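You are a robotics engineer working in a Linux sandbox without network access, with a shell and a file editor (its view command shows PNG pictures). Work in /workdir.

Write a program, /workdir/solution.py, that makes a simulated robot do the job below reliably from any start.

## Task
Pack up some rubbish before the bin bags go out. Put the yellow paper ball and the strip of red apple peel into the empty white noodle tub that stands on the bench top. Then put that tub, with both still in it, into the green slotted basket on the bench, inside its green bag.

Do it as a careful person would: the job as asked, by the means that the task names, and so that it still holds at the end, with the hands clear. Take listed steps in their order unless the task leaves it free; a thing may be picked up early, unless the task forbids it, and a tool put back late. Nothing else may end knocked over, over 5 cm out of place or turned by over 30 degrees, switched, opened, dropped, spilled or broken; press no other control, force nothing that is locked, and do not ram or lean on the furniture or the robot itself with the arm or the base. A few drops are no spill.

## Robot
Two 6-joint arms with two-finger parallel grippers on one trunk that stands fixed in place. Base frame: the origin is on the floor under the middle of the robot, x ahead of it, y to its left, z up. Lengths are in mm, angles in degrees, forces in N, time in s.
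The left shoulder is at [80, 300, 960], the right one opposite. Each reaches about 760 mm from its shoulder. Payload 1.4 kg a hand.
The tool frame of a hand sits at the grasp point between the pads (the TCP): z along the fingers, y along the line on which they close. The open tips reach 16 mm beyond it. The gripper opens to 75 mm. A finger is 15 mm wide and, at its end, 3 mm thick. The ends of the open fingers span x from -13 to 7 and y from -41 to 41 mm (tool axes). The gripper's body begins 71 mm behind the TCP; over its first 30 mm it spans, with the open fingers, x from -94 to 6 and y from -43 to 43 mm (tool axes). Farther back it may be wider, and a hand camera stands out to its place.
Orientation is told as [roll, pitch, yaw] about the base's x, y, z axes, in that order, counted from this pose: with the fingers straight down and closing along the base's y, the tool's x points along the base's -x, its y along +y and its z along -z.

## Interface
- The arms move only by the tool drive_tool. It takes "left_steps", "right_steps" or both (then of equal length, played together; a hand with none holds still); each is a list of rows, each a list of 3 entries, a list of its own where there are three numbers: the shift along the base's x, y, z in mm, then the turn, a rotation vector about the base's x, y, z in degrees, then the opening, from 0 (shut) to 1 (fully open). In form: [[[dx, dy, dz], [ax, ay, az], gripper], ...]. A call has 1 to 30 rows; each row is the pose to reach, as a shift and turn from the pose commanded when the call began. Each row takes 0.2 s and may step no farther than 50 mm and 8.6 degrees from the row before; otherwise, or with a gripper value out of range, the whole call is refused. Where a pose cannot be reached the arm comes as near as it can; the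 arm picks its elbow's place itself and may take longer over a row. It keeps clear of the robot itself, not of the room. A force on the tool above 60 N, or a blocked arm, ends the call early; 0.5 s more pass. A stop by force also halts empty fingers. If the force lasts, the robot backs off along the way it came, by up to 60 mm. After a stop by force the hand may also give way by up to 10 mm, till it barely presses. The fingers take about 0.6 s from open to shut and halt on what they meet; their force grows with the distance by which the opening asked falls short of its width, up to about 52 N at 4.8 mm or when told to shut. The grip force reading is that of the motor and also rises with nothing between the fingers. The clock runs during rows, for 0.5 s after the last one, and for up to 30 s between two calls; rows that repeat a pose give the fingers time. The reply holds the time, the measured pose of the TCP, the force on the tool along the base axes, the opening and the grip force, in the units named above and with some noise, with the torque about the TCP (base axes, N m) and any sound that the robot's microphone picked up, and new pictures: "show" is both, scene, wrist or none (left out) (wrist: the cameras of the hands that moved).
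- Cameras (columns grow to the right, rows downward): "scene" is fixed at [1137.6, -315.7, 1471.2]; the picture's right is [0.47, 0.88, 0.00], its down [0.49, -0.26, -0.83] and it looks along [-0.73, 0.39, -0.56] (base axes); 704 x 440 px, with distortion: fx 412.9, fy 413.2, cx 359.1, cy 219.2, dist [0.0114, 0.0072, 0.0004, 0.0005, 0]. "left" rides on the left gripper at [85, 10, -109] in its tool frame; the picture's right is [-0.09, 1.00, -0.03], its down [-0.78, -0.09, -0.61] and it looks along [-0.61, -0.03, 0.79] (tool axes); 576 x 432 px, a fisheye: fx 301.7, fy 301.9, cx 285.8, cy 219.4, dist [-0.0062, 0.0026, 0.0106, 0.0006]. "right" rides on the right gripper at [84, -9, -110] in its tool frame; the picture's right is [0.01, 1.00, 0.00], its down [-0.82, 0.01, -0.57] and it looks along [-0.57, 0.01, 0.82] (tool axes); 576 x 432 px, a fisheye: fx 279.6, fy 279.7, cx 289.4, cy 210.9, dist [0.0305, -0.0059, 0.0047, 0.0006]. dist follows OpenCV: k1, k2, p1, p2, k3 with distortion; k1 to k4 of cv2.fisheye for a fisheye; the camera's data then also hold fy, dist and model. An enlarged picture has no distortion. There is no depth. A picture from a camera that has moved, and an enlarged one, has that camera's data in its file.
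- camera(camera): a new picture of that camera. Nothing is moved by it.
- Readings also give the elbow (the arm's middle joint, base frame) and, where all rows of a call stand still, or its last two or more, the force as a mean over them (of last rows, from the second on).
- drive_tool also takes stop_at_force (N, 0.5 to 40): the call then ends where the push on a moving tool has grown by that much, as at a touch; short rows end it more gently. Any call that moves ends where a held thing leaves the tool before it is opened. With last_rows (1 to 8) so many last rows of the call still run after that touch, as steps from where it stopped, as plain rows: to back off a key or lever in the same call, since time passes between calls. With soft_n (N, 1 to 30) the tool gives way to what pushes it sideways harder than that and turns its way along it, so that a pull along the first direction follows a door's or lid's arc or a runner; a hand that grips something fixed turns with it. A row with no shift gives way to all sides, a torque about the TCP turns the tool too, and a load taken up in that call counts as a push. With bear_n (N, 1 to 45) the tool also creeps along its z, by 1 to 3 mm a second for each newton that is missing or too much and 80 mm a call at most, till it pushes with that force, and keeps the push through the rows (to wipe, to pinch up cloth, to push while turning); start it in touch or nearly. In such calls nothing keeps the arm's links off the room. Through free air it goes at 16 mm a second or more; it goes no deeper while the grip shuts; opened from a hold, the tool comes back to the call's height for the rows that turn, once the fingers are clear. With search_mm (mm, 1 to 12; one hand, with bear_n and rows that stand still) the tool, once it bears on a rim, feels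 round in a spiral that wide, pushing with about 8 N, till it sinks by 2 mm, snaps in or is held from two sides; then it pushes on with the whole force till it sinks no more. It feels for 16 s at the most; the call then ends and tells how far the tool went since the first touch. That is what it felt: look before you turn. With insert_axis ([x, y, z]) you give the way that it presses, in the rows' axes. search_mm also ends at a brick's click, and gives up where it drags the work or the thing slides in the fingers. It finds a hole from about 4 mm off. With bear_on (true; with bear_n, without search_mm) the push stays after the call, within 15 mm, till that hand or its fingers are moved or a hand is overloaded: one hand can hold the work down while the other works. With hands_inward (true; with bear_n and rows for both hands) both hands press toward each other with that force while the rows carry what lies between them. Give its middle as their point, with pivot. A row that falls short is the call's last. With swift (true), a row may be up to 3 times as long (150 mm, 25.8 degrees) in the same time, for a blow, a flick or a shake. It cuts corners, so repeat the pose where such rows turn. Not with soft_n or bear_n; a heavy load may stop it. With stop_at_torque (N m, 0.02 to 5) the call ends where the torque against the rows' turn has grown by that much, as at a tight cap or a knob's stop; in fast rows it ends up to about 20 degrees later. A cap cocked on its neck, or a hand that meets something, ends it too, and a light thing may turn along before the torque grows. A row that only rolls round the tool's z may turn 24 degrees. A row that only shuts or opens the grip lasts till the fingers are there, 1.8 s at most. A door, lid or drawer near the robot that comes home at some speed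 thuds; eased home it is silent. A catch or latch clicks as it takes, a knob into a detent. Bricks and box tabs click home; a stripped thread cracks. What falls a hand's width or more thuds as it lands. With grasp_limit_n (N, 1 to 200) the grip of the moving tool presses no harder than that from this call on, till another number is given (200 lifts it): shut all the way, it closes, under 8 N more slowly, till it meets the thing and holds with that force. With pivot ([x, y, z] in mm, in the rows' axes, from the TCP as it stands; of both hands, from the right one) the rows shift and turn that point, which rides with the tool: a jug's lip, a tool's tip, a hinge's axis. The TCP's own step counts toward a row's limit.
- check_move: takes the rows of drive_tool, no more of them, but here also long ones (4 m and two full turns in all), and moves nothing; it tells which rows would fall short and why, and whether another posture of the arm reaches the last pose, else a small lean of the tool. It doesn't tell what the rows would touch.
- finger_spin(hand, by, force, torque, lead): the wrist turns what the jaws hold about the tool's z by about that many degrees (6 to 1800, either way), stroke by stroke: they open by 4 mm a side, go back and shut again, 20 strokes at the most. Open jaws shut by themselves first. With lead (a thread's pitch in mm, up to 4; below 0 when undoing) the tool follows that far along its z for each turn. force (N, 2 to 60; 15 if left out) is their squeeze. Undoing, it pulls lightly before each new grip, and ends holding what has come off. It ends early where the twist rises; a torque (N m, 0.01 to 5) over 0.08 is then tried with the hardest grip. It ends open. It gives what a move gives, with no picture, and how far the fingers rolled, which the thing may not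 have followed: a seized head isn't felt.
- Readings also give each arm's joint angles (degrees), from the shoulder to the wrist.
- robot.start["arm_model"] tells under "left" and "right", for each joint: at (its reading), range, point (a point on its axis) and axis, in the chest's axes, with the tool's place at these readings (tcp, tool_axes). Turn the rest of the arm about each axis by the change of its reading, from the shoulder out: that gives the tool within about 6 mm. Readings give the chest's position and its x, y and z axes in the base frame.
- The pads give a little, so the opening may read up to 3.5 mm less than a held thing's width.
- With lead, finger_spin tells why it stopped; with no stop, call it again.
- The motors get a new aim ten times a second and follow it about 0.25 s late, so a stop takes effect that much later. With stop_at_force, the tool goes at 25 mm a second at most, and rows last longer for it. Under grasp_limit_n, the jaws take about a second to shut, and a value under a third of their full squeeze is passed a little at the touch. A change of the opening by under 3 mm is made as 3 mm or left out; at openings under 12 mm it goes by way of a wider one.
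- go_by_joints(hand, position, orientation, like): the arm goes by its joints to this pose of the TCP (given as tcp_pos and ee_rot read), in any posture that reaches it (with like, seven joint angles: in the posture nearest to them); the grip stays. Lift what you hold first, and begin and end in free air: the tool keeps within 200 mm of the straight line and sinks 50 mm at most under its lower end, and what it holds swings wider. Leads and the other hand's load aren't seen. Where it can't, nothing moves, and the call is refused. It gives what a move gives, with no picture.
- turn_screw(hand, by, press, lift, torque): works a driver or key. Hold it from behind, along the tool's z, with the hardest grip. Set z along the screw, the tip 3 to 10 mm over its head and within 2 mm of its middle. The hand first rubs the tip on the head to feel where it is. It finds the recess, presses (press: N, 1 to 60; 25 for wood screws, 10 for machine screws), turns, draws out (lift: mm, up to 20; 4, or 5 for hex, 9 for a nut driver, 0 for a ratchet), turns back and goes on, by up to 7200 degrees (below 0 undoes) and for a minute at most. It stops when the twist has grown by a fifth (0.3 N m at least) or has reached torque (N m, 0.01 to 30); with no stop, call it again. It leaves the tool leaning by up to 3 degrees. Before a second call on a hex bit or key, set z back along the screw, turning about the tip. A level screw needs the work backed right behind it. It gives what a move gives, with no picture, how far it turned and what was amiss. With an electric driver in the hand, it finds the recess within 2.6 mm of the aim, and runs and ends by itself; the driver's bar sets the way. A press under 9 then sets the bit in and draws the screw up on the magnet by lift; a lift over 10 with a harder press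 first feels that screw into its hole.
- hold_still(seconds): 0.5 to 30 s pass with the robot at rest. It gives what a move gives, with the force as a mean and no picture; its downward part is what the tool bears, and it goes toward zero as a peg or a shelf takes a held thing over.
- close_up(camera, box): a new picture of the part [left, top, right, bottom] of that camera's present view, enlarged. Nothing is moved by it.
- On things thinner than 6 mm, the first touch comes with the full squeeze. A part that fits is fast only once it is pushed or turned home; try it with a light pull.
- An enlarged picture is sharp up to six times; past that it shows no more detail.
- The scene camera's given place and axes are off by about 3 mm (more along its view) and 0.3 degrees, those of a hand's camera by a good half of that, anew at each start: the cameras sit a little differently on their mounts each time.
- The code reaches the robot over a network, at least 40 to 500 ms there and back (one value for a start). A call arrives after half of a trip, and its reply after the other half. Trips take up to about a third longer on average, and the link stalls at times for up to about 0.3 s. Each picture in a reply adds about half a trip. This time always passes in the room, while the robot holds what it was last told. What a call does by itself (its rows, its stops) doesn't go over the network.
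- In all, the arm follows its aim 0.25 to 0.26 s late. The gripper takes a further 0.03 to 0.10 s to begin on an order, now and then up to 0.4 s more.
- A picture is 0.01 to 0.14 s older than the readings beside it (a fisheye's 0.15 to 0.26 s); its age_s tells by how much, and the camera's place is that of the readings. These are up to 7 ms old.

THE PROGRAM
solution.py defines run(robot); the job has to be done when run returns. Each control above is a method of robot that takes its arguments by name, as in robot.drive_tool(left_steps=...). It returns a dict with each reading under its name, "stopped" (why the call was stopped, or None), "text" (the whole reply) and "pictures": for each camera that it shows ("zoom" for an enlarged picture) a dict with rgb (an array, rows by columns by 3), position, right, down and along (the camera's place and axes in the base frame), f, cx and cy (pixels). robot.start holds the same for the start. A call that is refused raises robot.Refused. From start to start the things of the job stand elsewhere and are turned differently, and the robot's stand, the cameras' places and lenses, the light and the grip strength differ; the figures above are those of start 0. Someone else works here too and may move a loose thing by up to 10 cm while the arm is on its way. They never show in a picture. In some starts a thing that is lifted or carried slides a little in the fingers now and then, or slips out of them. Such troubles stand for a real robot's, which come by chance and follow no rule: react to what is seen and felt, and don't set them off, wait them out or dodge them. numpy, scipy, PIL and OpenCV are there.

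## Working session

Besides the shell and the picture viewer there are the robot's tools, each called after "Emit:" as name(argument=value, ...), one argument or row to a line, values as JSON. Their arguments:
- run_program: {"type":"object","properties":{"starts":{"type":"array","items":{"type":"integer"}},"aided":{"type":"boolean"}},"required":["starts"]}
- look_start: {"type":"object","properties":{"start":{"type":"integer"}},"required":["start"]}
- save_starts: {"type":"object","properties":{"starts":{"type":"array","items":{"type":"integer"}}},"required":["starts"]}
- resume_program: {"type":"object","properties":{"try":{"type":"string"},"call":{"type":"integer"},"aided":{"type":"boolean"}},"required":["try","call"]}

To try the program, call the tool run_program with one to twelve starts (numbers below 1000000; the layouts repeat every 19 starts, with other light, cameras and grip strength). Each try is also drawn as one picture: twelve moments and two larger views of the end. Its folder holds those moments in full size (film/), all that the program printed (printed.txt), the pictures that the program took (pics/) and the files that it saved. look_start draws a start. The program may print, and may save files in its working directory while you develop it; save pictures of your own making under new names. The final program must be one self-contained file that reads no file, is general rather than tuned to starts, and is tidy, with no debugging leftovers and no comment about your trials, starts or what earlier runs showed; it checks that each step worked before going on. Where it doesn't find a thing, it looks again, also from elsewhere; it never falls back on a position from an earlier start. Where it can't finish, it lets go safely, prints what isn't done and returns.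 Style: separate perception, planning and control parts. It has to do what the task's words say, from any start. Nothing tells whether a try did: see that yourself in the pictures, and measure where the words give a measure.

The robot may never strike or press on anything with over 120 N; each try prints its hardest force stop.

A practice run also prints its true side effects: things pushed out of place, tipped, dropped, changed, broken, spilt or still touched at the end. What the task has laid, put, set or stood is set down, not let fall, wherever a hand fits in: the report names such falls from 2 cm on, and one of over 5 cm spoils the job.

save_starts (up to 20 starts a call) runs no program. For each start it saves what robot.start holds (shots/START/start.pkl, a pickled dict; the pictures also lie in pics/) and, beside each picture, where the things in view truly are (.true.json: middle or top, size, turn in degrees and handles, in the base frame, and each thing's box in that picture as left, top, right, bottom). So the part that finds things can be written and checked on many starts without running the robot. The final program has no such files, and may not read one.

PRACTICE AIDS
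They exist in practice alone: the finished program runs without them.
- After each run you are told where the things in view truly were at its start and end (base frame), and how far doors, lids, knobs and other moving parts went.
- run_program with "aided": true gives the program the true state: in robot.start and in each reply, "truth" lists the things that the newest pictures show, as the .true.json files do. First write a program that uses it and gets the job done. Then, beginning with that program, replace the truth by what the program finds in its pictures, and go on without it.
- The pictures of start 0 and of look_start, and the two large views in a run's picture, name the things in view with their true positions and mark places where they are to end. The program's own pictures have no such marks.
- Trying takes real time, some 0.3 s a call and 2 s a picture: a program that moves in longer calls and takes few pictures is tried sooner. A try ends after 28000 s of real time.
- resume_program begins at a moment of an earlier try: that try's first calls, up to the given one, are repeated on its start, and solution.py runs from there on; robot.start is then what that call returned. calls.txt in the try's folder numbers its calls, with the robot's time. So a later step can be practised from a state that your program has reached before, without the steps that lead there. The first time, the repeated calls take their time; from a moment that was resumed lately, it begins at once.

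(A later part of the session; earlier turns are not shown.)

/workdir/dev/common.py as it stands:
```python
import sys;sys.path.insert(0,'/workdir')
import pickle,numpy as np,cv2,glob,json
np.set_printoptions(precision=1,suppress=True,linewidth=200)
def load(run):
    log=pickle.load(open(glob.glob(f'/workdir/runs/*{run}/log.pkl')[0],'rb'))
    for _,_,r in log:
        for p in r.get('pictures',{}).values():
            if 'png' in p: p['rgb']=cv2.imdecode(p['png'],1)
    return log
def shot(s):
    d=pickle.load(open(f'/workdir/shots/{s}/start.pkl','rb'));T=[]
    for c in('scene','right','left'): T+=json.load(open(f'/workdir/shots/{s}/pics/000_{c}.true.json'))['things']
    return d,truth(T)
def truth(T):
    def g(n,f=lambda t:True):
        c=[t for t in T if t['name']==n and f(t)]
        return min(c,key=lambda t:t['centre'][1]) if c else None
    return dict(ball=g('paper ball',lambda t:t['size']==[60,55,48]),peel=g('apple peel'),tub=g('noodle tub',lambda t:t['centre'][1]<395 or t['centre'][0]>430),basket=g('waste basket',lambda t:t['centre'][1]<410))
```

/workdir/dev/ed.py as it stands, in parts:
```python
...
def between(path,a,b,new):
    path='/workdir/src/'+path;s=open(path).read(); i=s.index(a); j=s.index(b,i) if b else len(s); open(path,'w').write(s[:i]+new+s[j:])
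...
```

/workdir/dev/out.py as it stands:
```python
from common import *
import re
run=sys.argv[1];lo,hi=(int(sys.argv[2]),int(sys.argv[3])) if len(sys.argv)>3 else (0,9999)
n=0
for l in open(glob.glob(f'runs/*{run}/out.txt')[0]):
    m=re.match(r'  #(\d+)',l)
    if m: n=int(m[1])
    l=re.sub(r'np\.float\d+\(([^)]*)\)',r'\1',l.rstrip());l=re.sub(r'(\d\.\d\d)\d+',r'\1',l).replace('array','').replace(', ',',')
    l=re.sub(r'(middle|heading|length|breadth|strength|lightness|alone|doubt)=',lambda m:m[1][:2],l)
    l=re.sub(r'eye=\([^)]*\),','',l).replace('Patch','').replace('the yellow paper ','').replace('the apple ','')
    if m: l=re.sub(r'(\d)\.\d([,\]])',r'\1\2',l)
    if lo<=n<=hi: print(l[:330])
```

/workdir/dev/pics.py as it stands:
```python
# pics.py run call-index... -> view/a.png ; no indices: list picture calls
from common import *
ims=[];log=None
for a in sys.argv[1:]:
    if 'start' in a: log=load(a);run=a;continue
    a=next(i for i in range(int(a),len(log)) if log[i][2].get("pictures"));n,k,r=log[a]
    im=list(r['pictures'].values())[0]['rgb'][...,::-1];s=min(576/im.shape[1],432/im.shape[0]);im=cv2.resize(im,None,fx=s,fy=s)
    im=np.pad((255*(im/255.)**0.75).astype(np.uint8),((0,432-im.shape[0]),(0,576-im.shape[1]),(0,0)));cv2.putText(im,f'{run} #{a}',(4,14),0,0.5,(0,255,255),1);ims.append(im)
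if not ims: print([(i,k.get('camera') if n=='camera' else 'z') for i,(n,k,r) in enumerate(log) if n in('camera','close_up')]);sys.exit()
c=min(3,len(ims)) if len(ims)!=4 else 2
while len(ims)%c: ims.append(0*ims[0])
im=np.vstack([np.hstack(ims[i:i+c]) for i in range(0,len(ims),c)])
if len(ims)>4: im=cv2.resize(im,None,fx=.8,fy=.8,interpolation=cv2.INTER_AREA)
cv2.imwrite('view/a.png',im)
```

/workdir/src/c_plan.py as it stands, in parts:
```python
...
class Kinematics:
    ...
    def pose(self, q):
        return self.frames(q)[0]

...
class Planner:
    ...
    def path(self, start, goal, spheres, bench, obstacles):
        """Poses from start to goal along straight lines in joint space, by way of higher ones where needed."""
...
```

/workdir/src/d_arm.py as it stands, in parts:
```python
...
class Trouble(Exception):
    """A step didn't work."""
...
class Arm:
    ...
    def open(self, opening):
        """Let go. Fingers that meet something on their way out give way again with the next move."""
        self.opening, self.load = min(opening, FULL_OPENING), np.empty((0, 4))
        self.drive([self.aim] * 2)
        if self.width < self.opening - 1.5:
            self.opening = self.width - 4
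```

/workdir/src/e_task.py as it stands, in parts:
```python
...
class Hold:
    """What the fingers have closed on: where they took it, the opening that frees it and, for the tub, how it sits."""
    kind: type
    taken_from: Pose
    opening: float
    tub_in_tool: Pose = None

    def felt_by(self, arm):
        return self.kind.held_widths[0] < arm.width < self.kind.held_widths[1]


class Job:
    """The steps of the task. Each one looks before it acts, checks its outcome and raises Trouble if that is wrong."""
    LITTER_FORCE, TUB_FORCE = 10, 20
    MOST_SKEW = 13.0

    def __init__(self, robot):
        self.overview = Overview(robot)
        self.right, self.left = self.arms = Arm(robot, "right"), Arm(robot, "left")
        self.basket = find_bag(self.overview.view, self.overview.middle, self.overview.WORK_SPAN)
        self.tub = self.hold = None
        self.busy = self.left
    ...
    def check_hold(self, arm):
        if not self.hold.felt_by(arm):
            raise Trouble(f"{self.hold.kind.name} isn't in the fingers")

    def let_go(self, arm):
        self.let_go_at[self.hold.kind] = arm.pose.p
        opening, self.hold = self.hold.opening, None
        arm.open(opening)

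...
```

View /workdir/runs/029_start39/film.png

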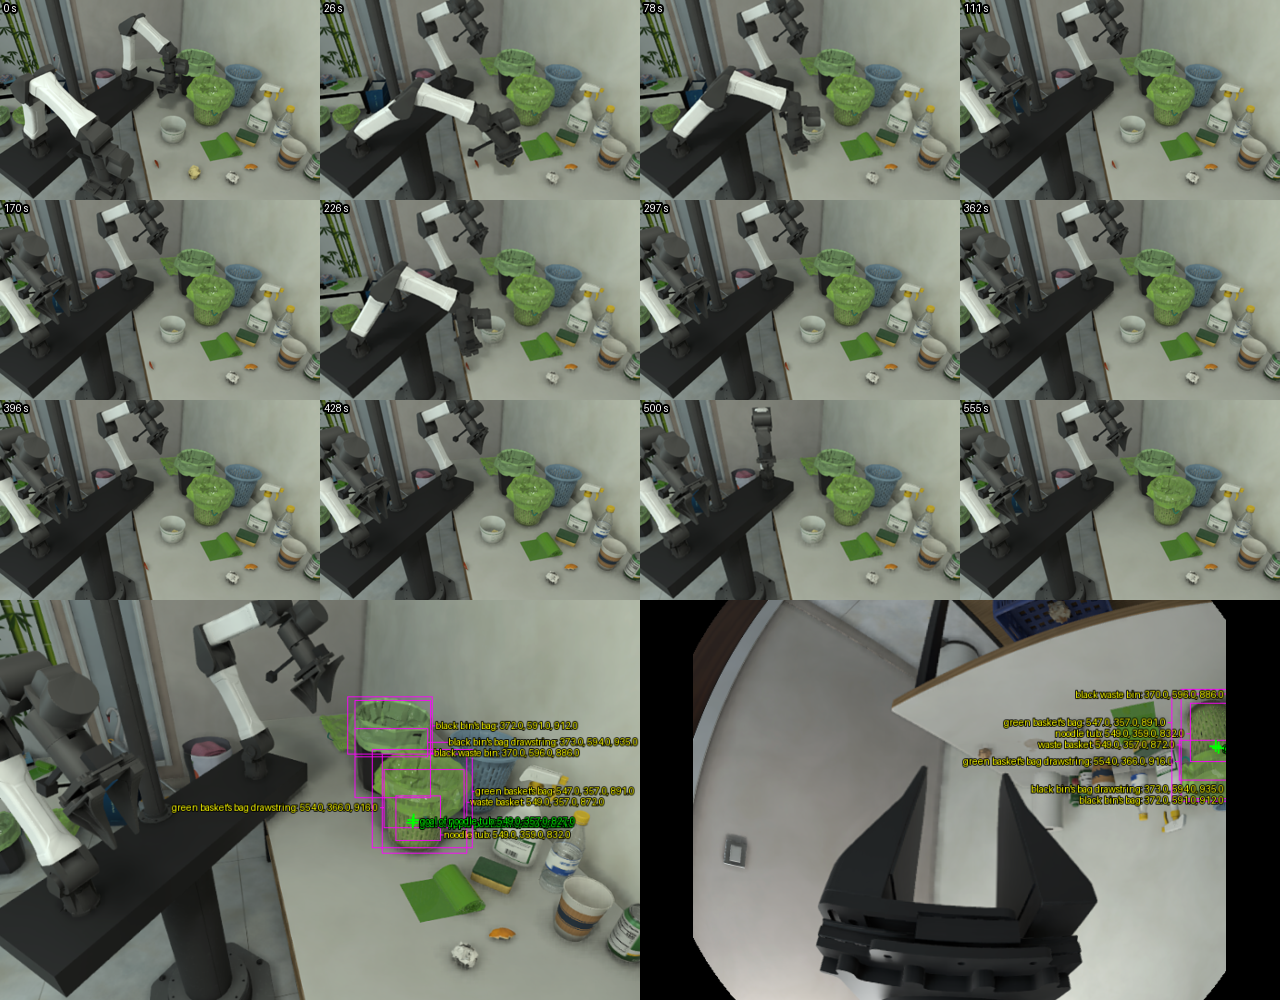

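```bash
cd /workdir; python dev/out.py 029_start39 36 150; python dev/pics.py 029_start39; python - <<'X'
import sys; sys.path.insert(0,'dev')
from common import *
log=load('029_start39')
last=None
for i,(n,k,r) in enumerate(log):
    for t in r.get('truth',[]) or []:
        if t['name'].startswith('apple'):
            s={k:v for k,v in t.items() if k not in('box','name','boxes','picture')}
            if s!=last: print(i,s)
            last=s
X
```

```text
  #37 t66.6 r n5 d[-24,63,-6] p[456,-59,874] r[-1,-9,-40] F[-7,-5,-0] w38.0 g0.0
sight peel [(mi([456.6,-59.5,765.1]),he139.79,le40.25,br10.89,hue=27.16,st0.76,li-1.21,al1.0,unevenness=0.14,do0.00)]
in tool [ 13.2   1.5 108.2]
grasp [457.2 -58.9 765.4] [-71.4   7.    0. ] 2.14
  #39 t69.0 r n6 d[1,-4,-60] p[459,-59,819] r[-1,-10,-39] F[0,0,1] w38.0 g0.2
sight peel [(mi([460.2,-60.2,765.4]),he139.64,le37.59,br10.70,hue=28.60,st0.82,li-1.26,al0.91,unevenness=0.09,do0.00)]
in tool [ 7.7 -0.8 52.3]
grasp [458.3 -59.2 766.5] [-71.3   7.    0. ] 2.14
  #41 t71.6 r n7 d[2,-3,-39] p[460,-61,781] r[-1,-9,-39] F[-5,-2,4] w38.0 g0.0
  #42 t72.9 r n3 d[1,-1,-6] p[460,-61,781] r[-1,-9,-39] F[-2,-0,5] w38.0 g0.1
touch 2 5.56 [-1.2  0.5  5.6]
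sight peel [(mi([461.5,-58.7,766.5]),he139.66,le33.99,br10.53,hue=28.38,st0.79,li-1.88,al0.83,unevenness=0.34,do0.61)]
in tool [6.5 1.5 8.9]
  #44 t76.5 r n2 d[0,0,0] p[452,-69,781] r[-3,-9,-38] F[-2,-1,6] w10.7 g18.2
  #45 t78.5 r n6 d[-9,3,103] p[449,-66,859] r[-3,-9,-39] F[-4,-4,-2] w10.9 g12.5
FAULT moved tub [-58.8 -10.1  -0. ] after 1 looks
  #46 t82.8 r n15 d[8,127,74] p[461,62,936] r[20,-33,13] F[6,4,0] w10.9 g12.9
   foot [505.  133.8 765.1] skew [2.6 1.4 0. ]
  #48 t85.6 r n8 d[43,76,-57] p[503,141,892] r[16,-36,14] F[-0,-1,1] w10.9 g12.6
sight right [540.5 107.4 781.9] [-2.3 -1.2 57.2] 0.46
Setback: the tub isn't where it was.
  #50 t89.0 r n8 d[0,0,0] p[503,141,892] r[16,-36,14] F[-3,-3,0] w10.9 g11.3
  #51 t90.5 r n4 d[0,0,26] p[500,139,898] r[17,-36,14] F[-1,-0,-2] w10.9 g12.1
  #52 t94.9 r n18 d[-56,-214,-87] p[447,-69,829] r[-4,-9,-38] F[5,4,0] w10.9 g11.8
  #53 t96.8 r n6 d[5,2,-39] p[452,-69,789] r[-3,-9,-38] F[1,1,1] w10.9 g12.9
  #54 t98.1 r n3 d[-1,-0,-9] p[452,-69,781] r[-3,-9,-38] F[-0,-0,2] w10.9 g12.2
  #55 t99.5 r n2 d[0,0,0] p[453,-69,781] r[-3,-9,-39] F[-3,-3,1] w16.8 g0.0
  #56 t100.8 r n2 d[0,0,0] p[454,-67,781] r[-2,-9,-39] F[-4,-1,1] w37.0 g0.0
  #57 t102.9 r n7 d[2,8,75] p[451,-67,839] r[-3,-9,-38] F[-4,-2,-3] w37.0 g0.2
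  #58 t104.9 r n6 d[-2,-1,65] p[450,-67,914] r[-3,-9,-38] F[-12,-7,-3] w37.0 g0.0
  #59 t108.5 r n14 d[-171,-235,203] p[280,-298,1119] r[-0,-35,0] F[1,2,2] w37.0 g0.1
survey [448.9 137.7 765.9] [556.5 360.2 765.9]
locate (mi([459.2,-64.5,772.9]),he140.46,le36.39,br9.55,hue=26.90,st0.79,li-0.98,al0.83,unevenness=0.02,do5.50)
  #71 t120.2 r n27 d[133,489,-188] p[413,187,934] r[-28,11,144] F[-5,-12,-2] w37.0 g0.1
sight right [446.5 121.8 759.8] [-0.2  1.  57.3] 1.0
areas 2149.12 0.0 0.0
in tub {'ball': ([16.6,-8.1,28. ])}
grasp [459.2 -64.5 772.1] [-69.8   7.   -0. ] 2.09
  #73 t125.4 r n18 d[29,-169,-38] p[442,21,886] r[-13,-13,53] F[-0,0,-0] w37.0 g0.0
  #74 t129.5 r n17 d[18,-90,-8] p[458,-69,878] r[-2,-9,-38] F[-0,0,-2] w37.0 g0.0
sight peel [(mi([444.7,-69.4,772.1]),he139.60,le40.68,br8.78,hue=24.73,st0.63,li-1.11,al1.0,unevenness=0.12,do5.51)]
in tool [ 22.9  -7.1 105.1]
grasp [444.7 -69.4 772.1] [-70.7   7.   -0. ] 2.14
  #76 t132.1 r n7 d[-11,-6,-63] p[450,-74,827] r[-0,-9,-39] F[-1,-0,0] w37.0 g0.2
sight peel [(mi([445.5,-66.9,772.1]),he138.84,le37.05,br8.76,hue=24.49,st0.68,li-1.15,al0.91,unevenness=0.08,do5.50)]
in tool [15.   1.9 53.5]
grasp [445.3 -67.6 772.2] [-71.6   7.   -0. ] 2.17
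  #78 t134.7 r n7 d[2,0,-41] p[451,-73,787] r[-1,-9,-40] F[1,0,1] w37.0 g0.0
  #79 t136.0 r n3 d[1,-0,-6] p[452,-73,781] r[-1,-9,-40] F[-1,-0,2] w37.0 g0.0
touch 2 5.23 [0.4 0.2 0.1]
  #80 t137.3 r n3 d[-1,-0,-6] p[452,-73,781] r[-1,-9,-40] F[1,0,4] w37.0 g0.1
touch 8 0.13 [ 0.4  0.  -0.1]
sight peel [(mi([445.6,-64.7,772.2]),he139.27,le31.06,br7.97,hue=25.53,st0.71,li-1.89,al0.83,unevenness=0.30,do5.74)]
in tool [11.7  1.5  8.3]
  #82 t140.9 r n2 d[0,0,0] p[445,-80,781] r[-2,-9,-39] F[1,0,6] w11.3 g8.2
  #83 t142.9 r n6 d[-9,2,99] p[440,-77,858] r[-3,-8,-39] F[-0,-0,-2] w11.1 g8.4
FAULT moved tub [-86.6  15.9  -0. ] after 0 looks
  #84 t147.2 r n15 d[47,107,75] p[488,29,931] r[22,-32,13] F[2,1,0] w11.1 g7.9
sight right [560.2  95.8 779.7] [ 1.7  2.  57.2] 0.34
Setback: the tub isn't where it was.
  #86 t150.6 r n8 d[0,0,0] p[488,29,931] r[22,-32,13] F[2,1,-1] w11.1 g8.2
  #87 t154.3 r n15 d[-45,-116,-114] p[445,-79,833] r[-2,-9,-39] F[4,1,0] w11.1 g8.1
  #88 t156.3 r n6 d[-0,0,-43] p[445,-79,791] r[-2,-9,-39] F[2,2,1] w11.1 g7.8
  #89 t157.6 r n3 d[-0,-0,-10] p[446,-80,782] r[-2,-9,-39] F[-2,-1,1] w11.1 g7.7
  #90 t158.9 r n2 d[0,0,0] p[446,-80,781] r[-2,-9,-39] F[-2,-1,2] w17.0 g0.0
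  #91 t160.3 r n2 d[0,0,0] p[446,-79,781] r[-2,-9,-39] F[-3,-2,1] w37.2 g0.1
  #92 t162.4 r n7 d[0,6,72] p[441,-80,838] r[-3,-8,-39] F[0,-0,-2] w37.2 g0.1
  #93 t164.4 r n6 d[-4,-2,72] p[439,-80,913] r[-4,-8,-39] F[-2,-2,-2] w37.2 g0.1
  #94 t167.9 r n14 d[-161,-222,199] p[282,-300,1120] r[0,-36,0] F[-1,1,0] w37.2 g0.1
survey [448.9 137.7 765.9] [556.5 360.2 765.9]
locate (mi([450.9,-73.5,772.9]),he139.69,le36.32,br9.47,hue=28.01,st0.81,li-0.99,al0.91,unevenness=0.02,do0.00)
grasp [450.9 -73.5 772.1] [-70.1   7.    0. ] 2.10
  #100 t175.0 r n15 d[174,229,-240] p[452,-73,884] r[-0,-10,-40] F[-3,-2,-0] w37.2 g0.1
sight peel [(mi([434.8,-76.5,772.1]),he138.64,le40.22,br8.45,hue=25.05,st0.67,li-1.13,al1.0,unevenness=0.14,do0.01)]
in tool [ 25.6 -15.6 109.6]
grasp [434.8 -76.5 772.1] [-71.4   7.   -0. ] 2.17
  #102 t177.6 r n7 d[-17,-10,-59] p[437,-78,826] r[-1,-10,-40] F[0,0,2] w37.2 g0.1
sight peel [(mi([436.8,-76.4,772.1]),he137.50,le35.84,br8.54,hue=24.77,st0.71,li-1.17,al0.91,unevenness=0.11,do0.00)]
in tool [ 9.1  0.9 53.4]
grasp [436.  -76.3 772.5] [-72.5   7.   -0. ] 2.20
  #104 t180.2 r n7 d[3,-2,-40] p[441,-82,786] r[-0,-9,-41] F[-0,0,1] w37.2 g0.1
  #105 t181.5 r n3 d[-0,3,-5] p[438,-81,780] r[-1,-9,-41] F[-3,-1,2] w37.2 g0.6
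touch 2 3.86 [-1.7 -0.6 -1.4]
  #106 t182.8 r n3 d[-1,-1,-7] p[439,-81,780] r[-1,-9,-41] F[-0,-0,5] w37.2 g0.4
touch 8 -1.43 [-1.6 -0.8 -1.4]
sight peel [(mi([438.4,-74.3,772.5]),he142.04,le27.59,br7.76,hue=26.77,st0.78,li-1.97,al0.79,unevenness=0.40,do1.62)]
in tool [5.3 4.1 9.1]
  #108 t189.2 r n2 d[0,0,0] p[435,-83,780] r[-2,-9,-41] F[-3,-3,5] w27.5 g11.5
  #109 t191.4 r n6 d[-6,4,98] p[430,-80,858] r[-3,-9,-41] F[-5,-4,-2] w0.0 g18.9
Setback: peel isn't in the fingers.
  #110 t193.8 r n8 d[0,0,0] p[431,-79,859] r[-3,-9,-41] F[-0,-1,-1] w0.0 g18.9
  #111 t195.1 r n2 d[0,0,0] p[431,-79,859] r[-2,-9,-41] F[-0,-0,-1] w34.0 g0.1
  #112 t196.8 r n5 d[-1,-1,56] p[430,-79,912] r[-3,-9,-41] F[-0,-0,-3] w34.0 g0.0
  #113 t200.4 r n14 d[-152,-223,197] p[282,-300,1120] r[0,-36,-0] F[3,2,3] w34.0 g0.0
survey [448.9 137.7 765.9] [556.5 360.2 765.9]
locate (mi([443. ,-81.5,772.9]),he141.56,le36.34,br9.49,hue=28.82,st0.84,li-1.00,al0.91,unevenness=0.25,do0.00)
grasp [443.  -81.5 770.9] [-67.8   7.   -0. ] 2.03
  #119 t207.3 r n14 d[169,217,-243] p[448,-85,880] r[-1,-9,-37] F[-4,-2,-0] w38.0 g0.0
sight peel [(mi([427.4,-85. ,770.9]),he140.52,le41.59,br8.65,hue=26.17,st0.70,li-1.13,al1.0,unevenness=0.14,do0.01)]
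in tool [ 30.3 -13.3 106.9]
grasp [427.4 -85.  770.9] [-69.   7.  -0.] 2.10
  #121 t209.9 r n7 d[-16,-10,-57] p[435,-92,825] r[-1,-9,-38] F[-1,0,1] w38.0 g0.1
sight peel [(mi([429.6,-85.2,770.9]),he139.42,le37.05,br8.55,hue=26.19,st0.74,li-1.19,al0.87,unevenness=0.16,do0.00)]
in tool [16.2  1.4 52.3]
grasp [428.8 -85.  771.4] [-70.1   7.   -0. ] 2.12
  #123 t212.6 r n7 d[3,-2,-40] p[437,-92,784] r[-1,-9,-39] F[1,1,1] w38.0 g0.1
  #124 t213.9 r n3 d[-0,-0,-6] p[438,-92,779] r[-0,-9,-39] F[1,1,2] w38.0 g0.1
touch 2 3.44 [ 0.4 -0.  -1.5]
  #125 t215.2 r n3 d[-1,2,-6] p[437,-91,779] r[-0,-9,-39] F[1,0,5] w37.8 g0.0
touch 8 -1.45 [-0.3  1.2 -1.6]
sight peel [(mi([429. ,-80.7,771.4]),he138.85,le30.02,br8.30,hue=27.09,st0.75,li-1.86,al0.83,unevenness=0.40,do1.62)]
in tool [13.1  2.   8.2]
  #127 t221.6 r n2 d[0,0,0] p[438,-91,779] r[-0,-9,-40] F[0,0,5] w24.8 g13.0
  #128 t223.6 r n6 d[0,6,98] p[434,-89,855] r[-1,-9,-39] F[-2,-1,-2] w0.0 g19.1
Setback: peel isn't in the fingers.
  #129 t225.9 r n8 d[0,0,0] p[434,-89,856] r[-1,-9,-39] F[1,0,-1] w0.0 g19.4
  #130 t227.3 r n2 d[0,0,0] p[434,-89,856] r[-1,-9,-39] F[-0,0,-2] w31.1 g0.1
  #131 t229.0 r n5 d[-1,-1,57] p[433,-91,912] r[-2,-9,-39] F[-0,-0,-2] w31.1 g0.0
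  #132 t232.4 r n13 d[-157,-212,196] p[279,-300,1118] r[0,-35,-0] F[1,3,4] w31.1 g0.0
survey [448.9 137.6 765.9] [556.8 358.5 765.9]
locate (mi([439.6,-84.7,772.9]),he140.01,le36.21,br9.38,hue=30.27,st0.88,li-1.00,al0.91,unevenness=0.39,do1.44)
grasp [439.6 -84.7 769.9] [-69.3   7.    0. ] 2.08
  #138 t239.2 r n14 d[162,219,-242] p[438,-83,877] r[-1,-9,-39] F[-8,-4,-1] w38.0 g0.0
sight peel [(mi([423.7,-87.6,769.9]),he137.17,le39.67,br8.65,hue=25.83,st0.69,li-1.13,al1.0,unevenness=0.15,do0.01)]
in tool [ 21.9 -12.5 106.2]
grasp [423.7 -87.6 769.9] [-71.8   7.    0. ] 2.24
  #140 t241.8 r n7 d[-17,-9,-57] p[424,-89,822] r[-1,-9,-41] F[3,1,1] w38.0 g0.0
sight peel [(mi([426.2,-87.8,769.9]),he137.58,le36.52,br8.71,hue=24.80,st0.70,li-1.14,al0.91,unevenness=0.26,do0.02)]
in tool [ 7.   2.2 52. ]
grasp [425.2 -87.5 770.4] [-72.2   7.    0. ] 2.17
  #142 t244.4 r n7 d[3,-2,-40] p[428,-90,785] r[-0,-9,-41] F[1,0,2] w38.0 g0.0
  #143 t245.8 r n3 d[0,-0,-6] p[428,-90,779] r[-0,-9,-41] F[-1,1,3] w38.0 g0.1
touch 2 5.00 [-0.1  0.2 -0.5]
  #144 t247.1 r n3 d[1,0,-6] p[428,-90,779] r[-0,-9,-41] F[-2,-1,4] w37.8 g0.0
touch 8 -0.49 [-0.   0.2 -0.6]
sight peel [(mi([428.2,-87.4,770.4]),he140.44,le25.60,br7.89,hue=26.84,st0.88,li-2.00,al0.79,unevenness=0.41,do2.10)]
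in tool [3.5 1.4 9.2]
  #146 t253.5 r n2 d[0,0,0] p[431,-88,779] r[0,-9,-42] F[-0,0,4] w19.5 g12.0
  #147 t255.8 r n7 d[2,9,97] p[427,-86,855] r[-0,-9,-42] F[-3,-3,-2] w0.0 g0.2
Setback: peel isn't in the fingers.
  #148 t258.2 r n8 d[0,0,0] p[427,-86,856] r[-0,-9,-42] F[0,-1,-2] w0.0 g0.0
  #149 t259.5 r n2 d[0,0,0] p[426,-86,856] r[-0,-9,-42] F[-0,-0,-1] w26.0 g0.0
  #150 t261.2 r n5 d[-2,-1,57] p[426,-87,912] r[-1,-9,-42] F[-1,-1,-2] w26.0 g0.0
[(4, 'scene'), (5, 'z'), (6, 'z'), (7, 'scene'), (8, 'z'), (10, 'right'), (12, 'right'), (14, 'right'), (16, 'right'), (20, 'right'), (22, 'right'), (31, 'right'), (32, 'scene'), (33, 'z'), (36, 'right'), (38, 'right'), (40, 'right'), (43, 'right'), (47, 'right'), (49, 'right'), (60, 'scene'), (61, 'z'), (62, 'z'), (63, 'scene'), (64, 'z'), (65, 'z'), (66, 'z'), (67, 'z'), (68, 'z'), (69, 'z'), (70, 'z'), (72, 'right'), (75, 'right'), (77, 'right'), (81, 'right'), (85, 'right'), (95, 'scene'), (96, 'z'), (97, 'z'), (98, 'scene'), (99, 'z'), (101, 'right'), (103, 'right'), (107, 'right'), (114, 'scene'), (115, 'z'), (116, 'z'), (117, 'scene'), (118, 'z'), (120, 'right'), (122, 'right'), (126, 'right'), (133, 'scene'), (134, 'z'), (135, 'z'), (136, 'scene'), (137, 'z'), (139, 'right'), (141, 'right'), (145, 'right'), (152, 'scene'), (153, 'z'), (154, 'z'), (155, 'scene'), (156, 'z'), (158, 'right'), (160, 'right'), (164, 'right'), (171, 'scene'), (172, 'z'), (173, 'z'), (174, 'scene'), (175, 'z'), (177, 'right'), (179, 'right'), (183, 'right'), (190, 'scene'), (191, 'z'), (192, 'z'), (193, 'scene'), (194, 'z'), (196, 'right'), (198, 'right'), (202, 'right'), (209, 'scene'), (210, 'z'), (211, 'z'), (212, 'scene'), (213, 'z'), (215, 'right'), (217, 'right'), (221, 'right'), (228, 'scene'), (229, 'z'), (230, 'z'), (231, 'scene'), (232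, 'z'), (234, 'right'), (236, 'right'), (240, 'right'), (247, 'scene'), (248, 'z'), (249, 'z'), (250, 'scene'), (251, 'z'), (253, 'right'), (255, 'right'), (259, 'right'), (262, 'scene'), (263, 'z'), (264, 'z'), (265, 'scene'), (266, 'z'), (267, 'z'), (268, 'z'), (269, 'z'), (270, 'z'), (271, 'z'), (273, 'right'), (275, 'right'), (277, 'right'), (279, 'right'), (281, 'right'), (283, 'right'), (286, 'left'), (288, 'left'), (290, 'left'), (292, 'left'), (294, 'left'), (296, 'scene'), (297, 'z'), (298, 'z'), (300, 'left'), (302, 'left'), (307, 'left'), (310, 'left'), (311, 'z'), (312, 'z'), (317, 'left'), (319, 'z')]
0 {'centre': [462.0, -55.0, 772.0], 'size': [49.0, 15.0, 11.0], 'yaw': -40.0, 'tilt': 0, 'foot_top_z': [766.0, 777.0]}
44 {'centre': [454.0, -64.0, 771.0], 'size': [49.0, 15.0, 11.0], 'yaw': -39.0, 'tilt': 39, 'foot_top_z': [762.0, 780.0]}
45 {'centre': [452.0, -61.0, 848.0], 'size': [49.0, 15.0, 11.0], 'yaw': -40.0, 'tilt': 39, 'foot_top_z': [839.0, 857.0]}
46 {'centre': [464.0, 75.0, 937.0], 'size': [49.0, 15.0, 11.0], 'yaw': 17.0, 'tilt': 63, 'foot_top_z': [917.0, 956.0]}
47 {'centre': [463.0, 75.0, 937.0], 'size': [49.0, 15.0, 11.0], 'yaw': 17.0, 'tilt': 63, 'foot_top_z': [917.0, 956.0]}
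48 {'centre': [506.0, 153.0, 892.0], 'size': [49.0, 15.0, 11.0], 'yaw': 17.0, 'tilt': 61, 'foot_top_z': [871.0, 912.0]}
51 {'centre': [503.0, 150.0, 896.0], 'size': [49.0, 15.0, 11.0], 'yaw': 17.0, 'tilt': 61, 'foot_top_z': [876.0, 917.0]}
52 {'centre': [448.0, -62.0, 818.0], 'size': [49.0, 15.0, 11.0], 'yaw': -39.0, 'tilt': 38, 'foot_top_z': [809.0, 827.0]}
53 {'centre': [454.0, -63.0, 779.0], 'size': [49.0, 15.0, 11.0], 'yaw': -39.0, 'tilt': 39, 'foot_top_z': [770.0, 788.0]}
54 {'centre': [454.0, -63.0, 771.0], 'size': [49.0, 15.0, 11.0], 'yaw': -39.0, 'tilt': 39, 'foot_top_z': [763.0, 780.0]}
55 {'centre': [454.0, -64.0, 771.0], 'size': [49.0, 15.0, 11.0], 'yaw': -39.0, 'tilt': 45, 'foot_top_z': [762.0, 780.0]}
82 {'centre': [445.0, -73.0, 771.0], 'size': [49.0, 15.0, 11.0], 'yaw': -40.0, 'tilt': 44, 'foot_top_z': [762.0, 780.0]}
83 {'centre': [441.0, -71.0, 848.0], 'size': [49.0, 15.0, 11.0], 'yaw': -41.0, 'tilt': 43, 'foot_top_z': [838.0, 857.0]}
84 {'centre': [489.0, 40.0, 931.0], 'size': [49.0, 15.0, 11.0], 'yaw': 17.0, 'tilt': 68, 'foot_top_z': [911.0, 950.0]}
87 {'centre': [445.0, -71.0, 823.0], 'size': [49.0, 15.0, 11.0], 'yaw': -40.0, 'tilt': 44, 'foot_top_z': [814.0, 832.0]}
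88 {'centre': [445.0, -72.0, 781.0], 'size': [49.0, 15.0, 11.0], 'yaw': -40.0, 'tilt': 44, 'foot_top_z': [772.0, 790.0]}
89 {'centre': [446.0, -72.0, 772.0], 'size': [49.0, 15.0, 11.0], 'yaw': -40.0, 'tilt': 44, 'foot_top_z': [763.0, 781.0]}
90 {'centre': [446.0, -72.0, 771.0], 'size': [49.0, 15.0, 11.0], 'yaw': -40.0, 'tilt': 45, 'foot_top_z': [762.0, 780.0]}
108 {'centre': [441.0, -78.0, 771.0], 'size': [49.0, 15.0, 11.0], 'yaw': -42.0, 'tilt': 45, 'foot_top_z': [762.0, 780.0]}
109 {'centre': [438.0, -81.0, 771.0], 'size': [49.0, 15.0, 11.0], 'yaw': -38.0, 'tilt': 45, 'foot_top_z': [762.0, 780.0]}
128 {'centre': [434.0, -84.0, 771.0], 'size': [49.0, 15.0, 11.0], 'yaw': -40.0, 'tilt': 45, 'foot_top_z': [762.0, 780.0]}
147 {'centre': [432.0, -86.0, 771.0], 'size': [49.0, 15.0, 11.0], 'yaw': -41.0, 'tilt': 45, 'foot_top_z': [762.0, 780.0]}
165 {'centre': [432.0, -85.0, 771.0], 'size': [49.0, 15.0, 11.0], 'yaw': -41.0, 'tilt': 45, 'foot_top_z': [762.0, 780.0]}
166 {'centre': [432.0, -86.0, 771.0], 'size': [49.0, 15.0, 11.0], 'yaw': -41.0, 'tilt': 45, 'foot_top_z': [762.0, 780.0]}
184 {'centre': [433.0, -85.0, 771.0], 'size': [49.0, 15.0, 11.0], 'yaw': -39.0, 'tilt': 45, 'foot_top_z': [762.0, 780.0]}
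204 {'centre': [430.0, -87.0, 771.0], 'size': [49.0, 15.0, 11.0], 'yaw': -40.0, 'tilt': 45, 'foot_top_z': [762.0, 780.0]}
222 {'centre': [434.0, -83.0, 771.0], 'size': [49.0, 15.0, 11.0], 'yaw': -32.0, 'tilt': 45, 'foot_top_z': [762.0, 780.0]}
223 {'centre': [429.0, -88.0, 771.0], 'size': [49.0, 15.0, 11.0], 'yaw': -36.0, 'tilt': 45, 'foot_top_z': [762.0, 780.0]}
241 {'centre': [432.0, -83.0, 771.0], 'size': [49.0, 15.0, 11.0], 'yaw': -30.0, 'tilt': 45, 'foot_top_z': [762.0, 780.0]}
242 {'centre': [427.0, -88.0, 771.0], 'size': [49.0, 15.0, 11.0], 'yaw': -38.0, 'tilt': 45, 'foot_top_z': [762.0, 780.0]}
257 {'centre': [390.0, -124.0, 12.0], 'size': [49.0, 15.0, 11.0], 'yaw': -111.0, 'tilt': 17, 'foot_top_z': [5.0, 20.0]}
258 {'centre': [1062.0, -464.0, 10.0], 'size': [49.0, 15.0, 11.0], 'yaw': -60.0, 'tilt': 54, 'foot_top_z': [1.0, 19.0]}
```

```bash
cd /workdir; python dev/pics.py 029_start39 49 85 43 107 126 145
```

```text
(no output)
```

View /workdir/view/a.png

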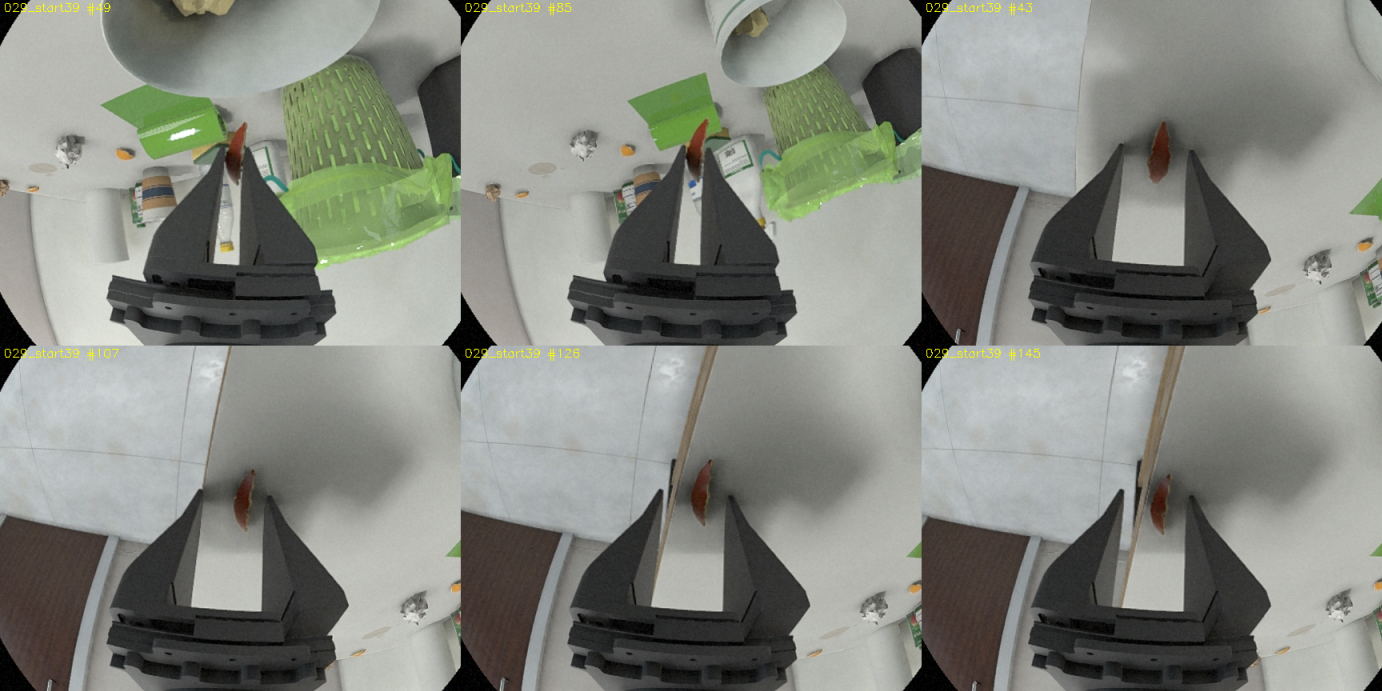

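```bash
cd /workdir; python - <<'X'
import glob,re,collections
W=[]
for f in sorted(glob.glob('runs/0[12]*/out.txt')):
    L=open(f).read().split('\n'); last=None
    for l in L:
        if l.startswith('touch'): last='t'
        m=re.match(r'  #(\d+) t\S+ \w n2 d\[0.0, 0.0, 0.0\].* w([\d.]+) g([\d.]+)',l.replace('-0.0','0.0'))
        if m and last=='t': W.append((float(m[2]),f.split('/')[1],m[1])); last=None
print(len(W),sorted(collections.Counter(round(w[0]) for w in W).items()))
print([w for w in W if w[0]>14.5])
print([w for w in W if '029_start39' in w[1]])
X
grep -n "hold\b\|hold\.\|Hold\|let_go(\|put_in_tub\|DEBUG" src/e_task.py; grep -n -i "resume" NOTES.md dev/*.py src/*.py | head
```

```text
277 [(0, 44), (1, 1), (2, 1), (3, 3), (4, 6), (6, 2), (7, 4), (8, 16), (9, 21), (10, 32), (11, 64), (12, 28), (13, 20), (14, 20), (15, 2), (18, 1), (19, 3), (20, 1), (21, 1), (23, 1), (25, 2), (26, 1), (28, 1), (36, 1), (46, 1)]
[(25.2, '013_start81', '34'), (25.8, '013_start81', '66'), (19.4, '013_start81', '96'), (36.0, '013_start81', '126'), (23.3, '013_start83', '200'), (45.6, '015_start73', '119'), (15.0, '017_start81', '366'), (27.5, '029_start39', '108'), (24.8, '029_start39', '127'), (19.5, '029_start39', '146'), (19.3, '029_start39', '165'), (21.0, '029_start39', '184'), (18.9, '029_start39', '203'), (17.8, '029_start39', '222'), (14.7, '029_start39', '241')]
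[(10.7, '029_start39', '44'), (11.3, '029_start39', '82'), (27.5, '029_start39', '108'), (24.8, '029_start39', '127'), (19.5, '029_start39', '146'), (19.3, '029_start39', '165'), (21.0, '029_start39', '184'), (18.9, '029_start39', '203'), (17.8, '029_start39', '222'), (14.7, '029_start39', '241'), (3.6, '029_start39', '305')]
4:class Hold:
24:        self.tub = self.hold = None
45:        carries_tub = self.hold is not None and self.hold.kind is TubWall
62:    def check_hold(self, arm):
63:        if not self.hold.felt_by(arm):
64:            raise Trouble(f"{self.hold.kind.name} isn't in the fingers")
66:    def let_go(self, arm):
67:        self.let_go_at[self.hold.kind] = arm.pose.p
68:        opening, self.hold = self.hold.opening, None
84:                print("search", near, found)  # DEBUG
94:        print("survey", self.tub, self.basket)  # DEBUG
112:        print("sight", arm.side, seen.foot, seen.axis * 57.3, round(seen.share, 2))  # DEBUG
131:        print("   foot", self.tub, "skew", turn_between(np.eye(3), skew))  # DEBUG
148:            print("   shift", shift)  # DEBUG
169:        print("in tub", {k.name: v for k, v in self.in_tub.items()})  # DEBUG
174:        print("sight", kind.name, found[:1])  # DEBUG
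195:        print("locate", patch)  # DEBUG
221:            print("touch", depth, before - pose.p[2], arm.pose.p - pose.p)  # DEBUG
230:            print("grasp", patch.middle, grasp.numbers, grasp.cost)  # DEBUG
244:            print("in tool", arm.pose.local(patch.middle))  # DEBUG
271:        arm.load, self.hold = kind.load(arm.pose, between_fingers), Hold(kind, arm.pose, arm.width + 6)
273:        self.check_hold(arm)
275:        self.check_hold(arm)
278:    def put_in_tub(self, arm):
280:        hold, load = self.hold, arm.load
285:            return arm.plan.release_in_tub(foot, load, hold.opening, ball, self.obstacles(with_tub=False), like)
288:        print("release", release.numbers, release.cost)  # DEBUG
289:        self.check_hold(arm)
292:        print("release lag", arm.pose.p - release.pose.p)  # DEBUG
293:        self.let_go(arm)
295:        arm.open(hold.opening + 12)
299:        if hold.felt_by(arm):
300:            self.hold, arm.load = hold, load
301:            raise Trouble(f"{hold.kind.name} stayed in the fingers")
307:            self.put_in_tub(self.pick_up(kind, patch))
325:        print("grasp lag", arm.pose.p - pose.p, grasp.cost)  # DEBUG
327:        self.hold = Hold(TubWall, arm.pose, RIM_RELEASE_OPENING, grip.inverse())
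328:        self.check_hold(arm)
334:        self.check_hold(arm)
335:        expected = arm.pose.times(self.hold.tub_in_tool)
336:        seen = TubFinder(arm.look(), expected.p).held(arm.pose, self.hold.tub_in_tool)
337:        print("held", seen.foot - expected.p, (seen.axis - expected.R[:, 2]) * 57.3, round(seen.share, 2))  # DEBUG
339:            self.hold.tub_in_tool = arm.pose.inverse().times(Pose(seen.foot, levelling(seen.axis).T))
340:        arm.load = tub_spheres(self.hold.tub_in_tool)
346:        opening = self.hold.opening + 20
347:        self.let_go(arm)
352:        foot, grip = self.on_bench(arm, place), self.hold.tub_in_tool.inverse()
359:        print("spot", spot)  # DEBUG
369:        expected = arm.pose.times(self.hold.tub_in_tool)
375:        """Hold the tub over the basket, looking at both again. Gives the way down."""
377:            release = in_reach(arm.plan.release_in_basket(self.basket, self.hold.tub_in_tool), "the basket")
382:            print("basket", before, seen, misreading)  # DEBUG
386:                release = arm.plan.release_in_basket(self.basket + misreading, self.hold.tub_in_tool, release)
387:                print("end", release.numbers, release.cost)  # DEBUG
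402:        print("end lag", arm.pose.p - release.pose.p)  # DEBUG
403:        self.let_go(arm)
416:            print("in basket", seen.foot - self.basket, seen.axis * 57.3, seen.share)  # DEBUG
428:        if self.hold:
430:        if self.hold and not (self.hold.felt_by(arm) and np.linalg.norm(arm.pose.p - self.hold.taken_from.p) > 15):
431:            self.let_go(arm)
432:        if self.hold and self.hold.kind is TubWall:
436:        elif self.hold:
438:            self.set_down(arm, self.hold.taken_from)
456:        self.overview.close_up(self.basket + 120 * UP, 190)  # DEBUG
478:    if job.hold:
479:        job.let_go(job.busy)
```

```bash
cd /workdir; mkdir -p old/src028; cp src/*.py old/src028/; cd dev; python - <<'X'
from ed import *
import re
s=open(E).read()
s=s.replace("self.check_hold(arm)","self.hold.check()").replace("self.let_go(arm)","self.let_go()").replace("job.let_go(job.busy)","job.let_go()")
open(E,'w').write(s)
between(E,'    """What the fingers have closed on','\n\nclass Job:','''    """What a hand has closed on: where it took it, the opening that frees it and, for the tub, how it sits."""
    arm: Arm
    kind: type
    taken_from: Pose
    opening: float
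    tub_in_tool: Pose = None

    @property
    def felt(self):
        return self.kind.held_widths[0] < self.arm.width < self.kind.held_widths[1]

    @property
    def lifted(self):
        return np.linalg.norm(self.arm.pose.p - self.taken_from.p) > 15

    def check(self):
        if not self.felt:
            raise Trouble(f"{self.kind.name} isn't in the fingers")
''')
X
cat ed.py; sed -n 1,85p ../src/e_task.py; sed -n '/def pick_up/,/# The tub/p;/# The whole/,$p' ../src/e_task.py
```

```text
def sub(path,a,b,count=1):
    path='/workdir/src/'+path;s=open(path).read(); assert a in s,(path,a); open(path,'w').write(s.replace(a,b,count))
def between(path,a,b,new):
    path='/workdir/src/'+path;s=open(path).read(); i=s.index(a); j=s.index(b,i) if b else len(s); open(path,'w').write(s[:i]+new+s[j:])
A,B,C,D,E='a_head.py','b_see.py','c_plan.py','d_arm.py','e_task.py'


@dataclass
class Hold:
    """What the fingers have closed on: where they took it, the opening that frees it and, for the tub, how it sits."""
    kind: type
    taken_from: Pose
    opening: float
    tub_in_tool: Pose = None

    def felt_by(self, arm):
        return self.kind.held_widths[0] < arm.width < self.kind.held_widths[1]


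class Job:
    """The steps of the task. Each one looks before it acts, checks its outcome and raises Trouble if that is wrong."""
    LITTER_FORCE, TUB_FORCE = 10, 20
    MOST_SKEW = 13.0

    def __init__(self, robot):
        self.overview = Overview(robot)
        self.right, self.left = self.arms = Arm(robot, "right"), Arm(robot, "left")
        self.basket = find_bag(self.overview.view, self.overview.middle, self.overview.WORK_SPAN)
        self.tub = self.hold = None
        self.busy = self.left
        self.bench_as_read = {}
        self.finders = {kind: LitterFinder(kind) for kind in LITTER}
        self.in_tub, self.let_go_at, self.grips = {}, {}, dict.fromkeys(LITTER, 0)
        self.tub_in_basket = False

    # Moving about

    def obstacles(self, with_tub=True):
        solids = [(BASKET_WITH_BAG, self.basket), (TUB, self.tub if with_tub else None)]
        return Obstacles([solid for solid in solids if solid[1] is not None])

    def on_bench(self, arm, place, height=0.0):
        """The place at a height above the bench, as this arm reads the bench's height."""
        return np.r_[place[:2], self.bench_as_read.get(arm, self.overview.bench) + height]

    def travel(self, arm, goal):
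        if self.busy is not arm:
            self.park()
        self.busy = arm
        carries_tub = self.hold is not None and self.hold.kind is TubWall
        spheres = np.vstack([arm.plan.shape.whole(arm.opening), arm.load])
        way = arm.plan.path(arm.pose, goal, spheres, self.overview.bench, self.obstacles(not carries_tub))
        arm.follow(way, 110 if carries_tub else 160)

    def rise(self, arm, height):
        missing = self.overview.bench + height - arm.pose.p[2]
        if missing > 10:
            arm.follow([arm.plan.above(arm.pose, part * missing) for part in (0.25, 0.5, 0.75, 1)], 100)

    def park(self):
        """Fold the working arm away, out of the other's way and of the fixed camera's sight."""
        if self.busy:
            sights = [self.overview.middle] + [foot + 100 * UP for _, foot in self.obstacles().solids]
            self.travel(self.busy, self.busy.plan.rest(self.overview.view.pose.p, sights))
        self.busy = None

    def check_hold(self, arm):
        if not self.hold.felt_by(arm):
            raise Trouble(f"{self.hold.kind.name} isn't in the fingers")

    def let_go(self, arm):
        self.let_go_at[self.hold.kind] = arm.pose.p
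        opening, self.hold = self.hold.opening, None
        arm.open(opening)

    # Looking

    def search(self, find, likely=None):
        """Look over the bench with the hands' cameras till the finder gives something; None if it never does."""
        for arm in self.arms:
            lookouts = list(arm.plan.lookouts(self.overview.bench))
            if likely is not None:
                near = self.on_bench(arm, likely)
                viewpoint = arm.plan.viewpoint(near, 290, self.obstacles())
                lookouts = [(viewpoint.pose, near)] * int(viewpoint.feasible) + lookouts
            for pose, near in lookouts:
                self.travel(arm, pose)
                found = find(arm.look(), near)
                print("search", near, found)  # DEBUG
                if found is not None:
    def pick_up(self, kind, patch):
        for arm in self.arms:
            patch.middle = self.on_bench(arm, patch.middle, kind.middle_height)
            grasp = self.litter_grasp(arm, kind, patch)
            if grasp.feasible:
                break
        arm.opening = kind.opening
        try:
            between_fingers = self.close_in(arm, kind, patch, in_reach(grasp, kind.name))
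        except Trouble:
            self.finders[kind].note_miss(patch.middle)
            raise
        self.grips[kind] += 1
        arm.shut(self.LITTER_FORCE)
        arm.load, self.hold = kind.load(arm.pose, between_fingers), Hold(kind, arm.pose, arm.width + 6)
        self.finders[kind].note_taken(self.overview.view, patch.middle)
        self.check_hold(arm)
        arm.follow([backed_off(arm.pose, 80)], 100, free=False)
        self.check_hold(arm)
        return arm

    def put_in_tub(self, arm):
        """Lower the litter into the tub, let go, back out and feel whether the fingers are empty."""
        hold, load = self.hold, arm.load

        def plan(like=None):
            foot = self.on_bench(arm, self.tub)
            ball = foot + self.in_tub[Ball] if Ball in self.in_tub else None
            return arm.plan.release_in_tub(foot, load, hold.opening, ball, self.obstacles(with_tub=False), like)

        release, _ = self.line_up_with_tub(arm, plan)
        print("release", release.numbers, release.cost)  # DEBUG
        self.check_hold(arm)
        arm.follow(release.way[1:-1], 70, free=False)
        arm.settle(release.pose)
        print("release lag", arm.pose.p - release.pose.p)  # DEBUG
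        self.let_go(arm)
        arm.follow([release.way[-2]], 70, free=False)
        arm.open(hold.opening + 12)
        arm.opening = arm.width - 4
        arm.follow(release.way[-3::-1], 100, free=False)
        arm.shut(self.LITTER_FORCE)
        if hold.felt_by(arm):
            self.hold, arm.load = hold, load
            raise Trouble(f"{hold.kind.name} stayed in the fingers")

    def bin_litter(self, kind):
        """Get it into the tub. A peel that has been let go and shows nowhere may lie under the ball, so that passes."""
        patch = self.locate(kind)
        if patch is not None:
            self.put_in_tub(self.pick_up(kind, patch))
            self.inspect_tub()
            if kind not in self.in_tub:
                raise Trouble(f"{kind.name} doesn't show in the tub")
        elif kind not in self.in_tub and not (kind is Peel and kind in self.let_go_at):
            raise DeadEnd(f"{kind.name} wasn't found")

    # The tub
    # The whole

    def stand_back(self):
        """Put down what the working hand holds, and lift that hand clear."""
        arm = self.busy
        if arm is None:
            return
        if self.hold:
            arm.wait()
        if self.hold and not (self.hold.felt_by(arm) and np.linalg.norm(arm.pose.p - self.hold.taken_from.p) > 15):
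            self.let_go(arm)
        if self.hold and self.hold.kind is TubWall:
            if np.linalg.norm((arm.pose.p - self.basket)[:2]) < BASKET_WITH_BAG.rim:
                self.rise(arm, BASKET_WITH_BAG.height + TUB.height + 15)
            self.set_tub_down(arm, self.tub)
        elif self.hold:
            self.rise(arm, 150)
            self.set_down(arm, self.hold.taken_from)
        self.rise(arm, 290 if arm is self.left else 150)

    def carry_out(self):
        """Do what is still to do."""
        tub_handled = TubWall in self.let_go_at
        if tub_handled and self.basket is not None:
            self.inspect_basket()
        if self.tub_in_basket:
            return
        self.survey()
        if tub_handled:
            self.inspect_tub()
        for kind in LITTER:
            if kind not in self.in_tub:
                self.bin_litter(kind)
        self.put_tub_in_basket()
        self.inspect_basket()
        self.overview.close_up(self.basket + 120 * UP, 190)  # DEBUG
        if not self.tub_in_basket:
            raise Trouble("the tub doesn't show in the basket")

    def left_undone(self):
        return ([f"{kind.name} wasn't seen in the tub" for kind in LITTER if kind not in self.in_tub]
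                + ["the tub wasn't seen in the basket"] * (not self.tub_in_basket))


def run(robot):
    job, patience = Job(robot), 15
    job.left.open(0.0)
    while patience > -8:
        try:
            job.stand_back()
            if patience > 0:
                job.carry_out()
            job.park()
            break
        except (Trouble, robot.Refused) as trouble:
            print(f"Setback: {trouble}.")
            patience -= getattr(trouble, "weight", DeadEnd.weight)
    if job.hold:
        job.let_go(job.busy)
    print("Not done: " + "; ".join(job.left_undone()) if job.left_undone() else "Done.")Traceback (most recent call last):
  File "<stdin>", line 3, in <module>
FileNotFoundError: [Errno 2] No such file or directory: 'e_task.py'
```

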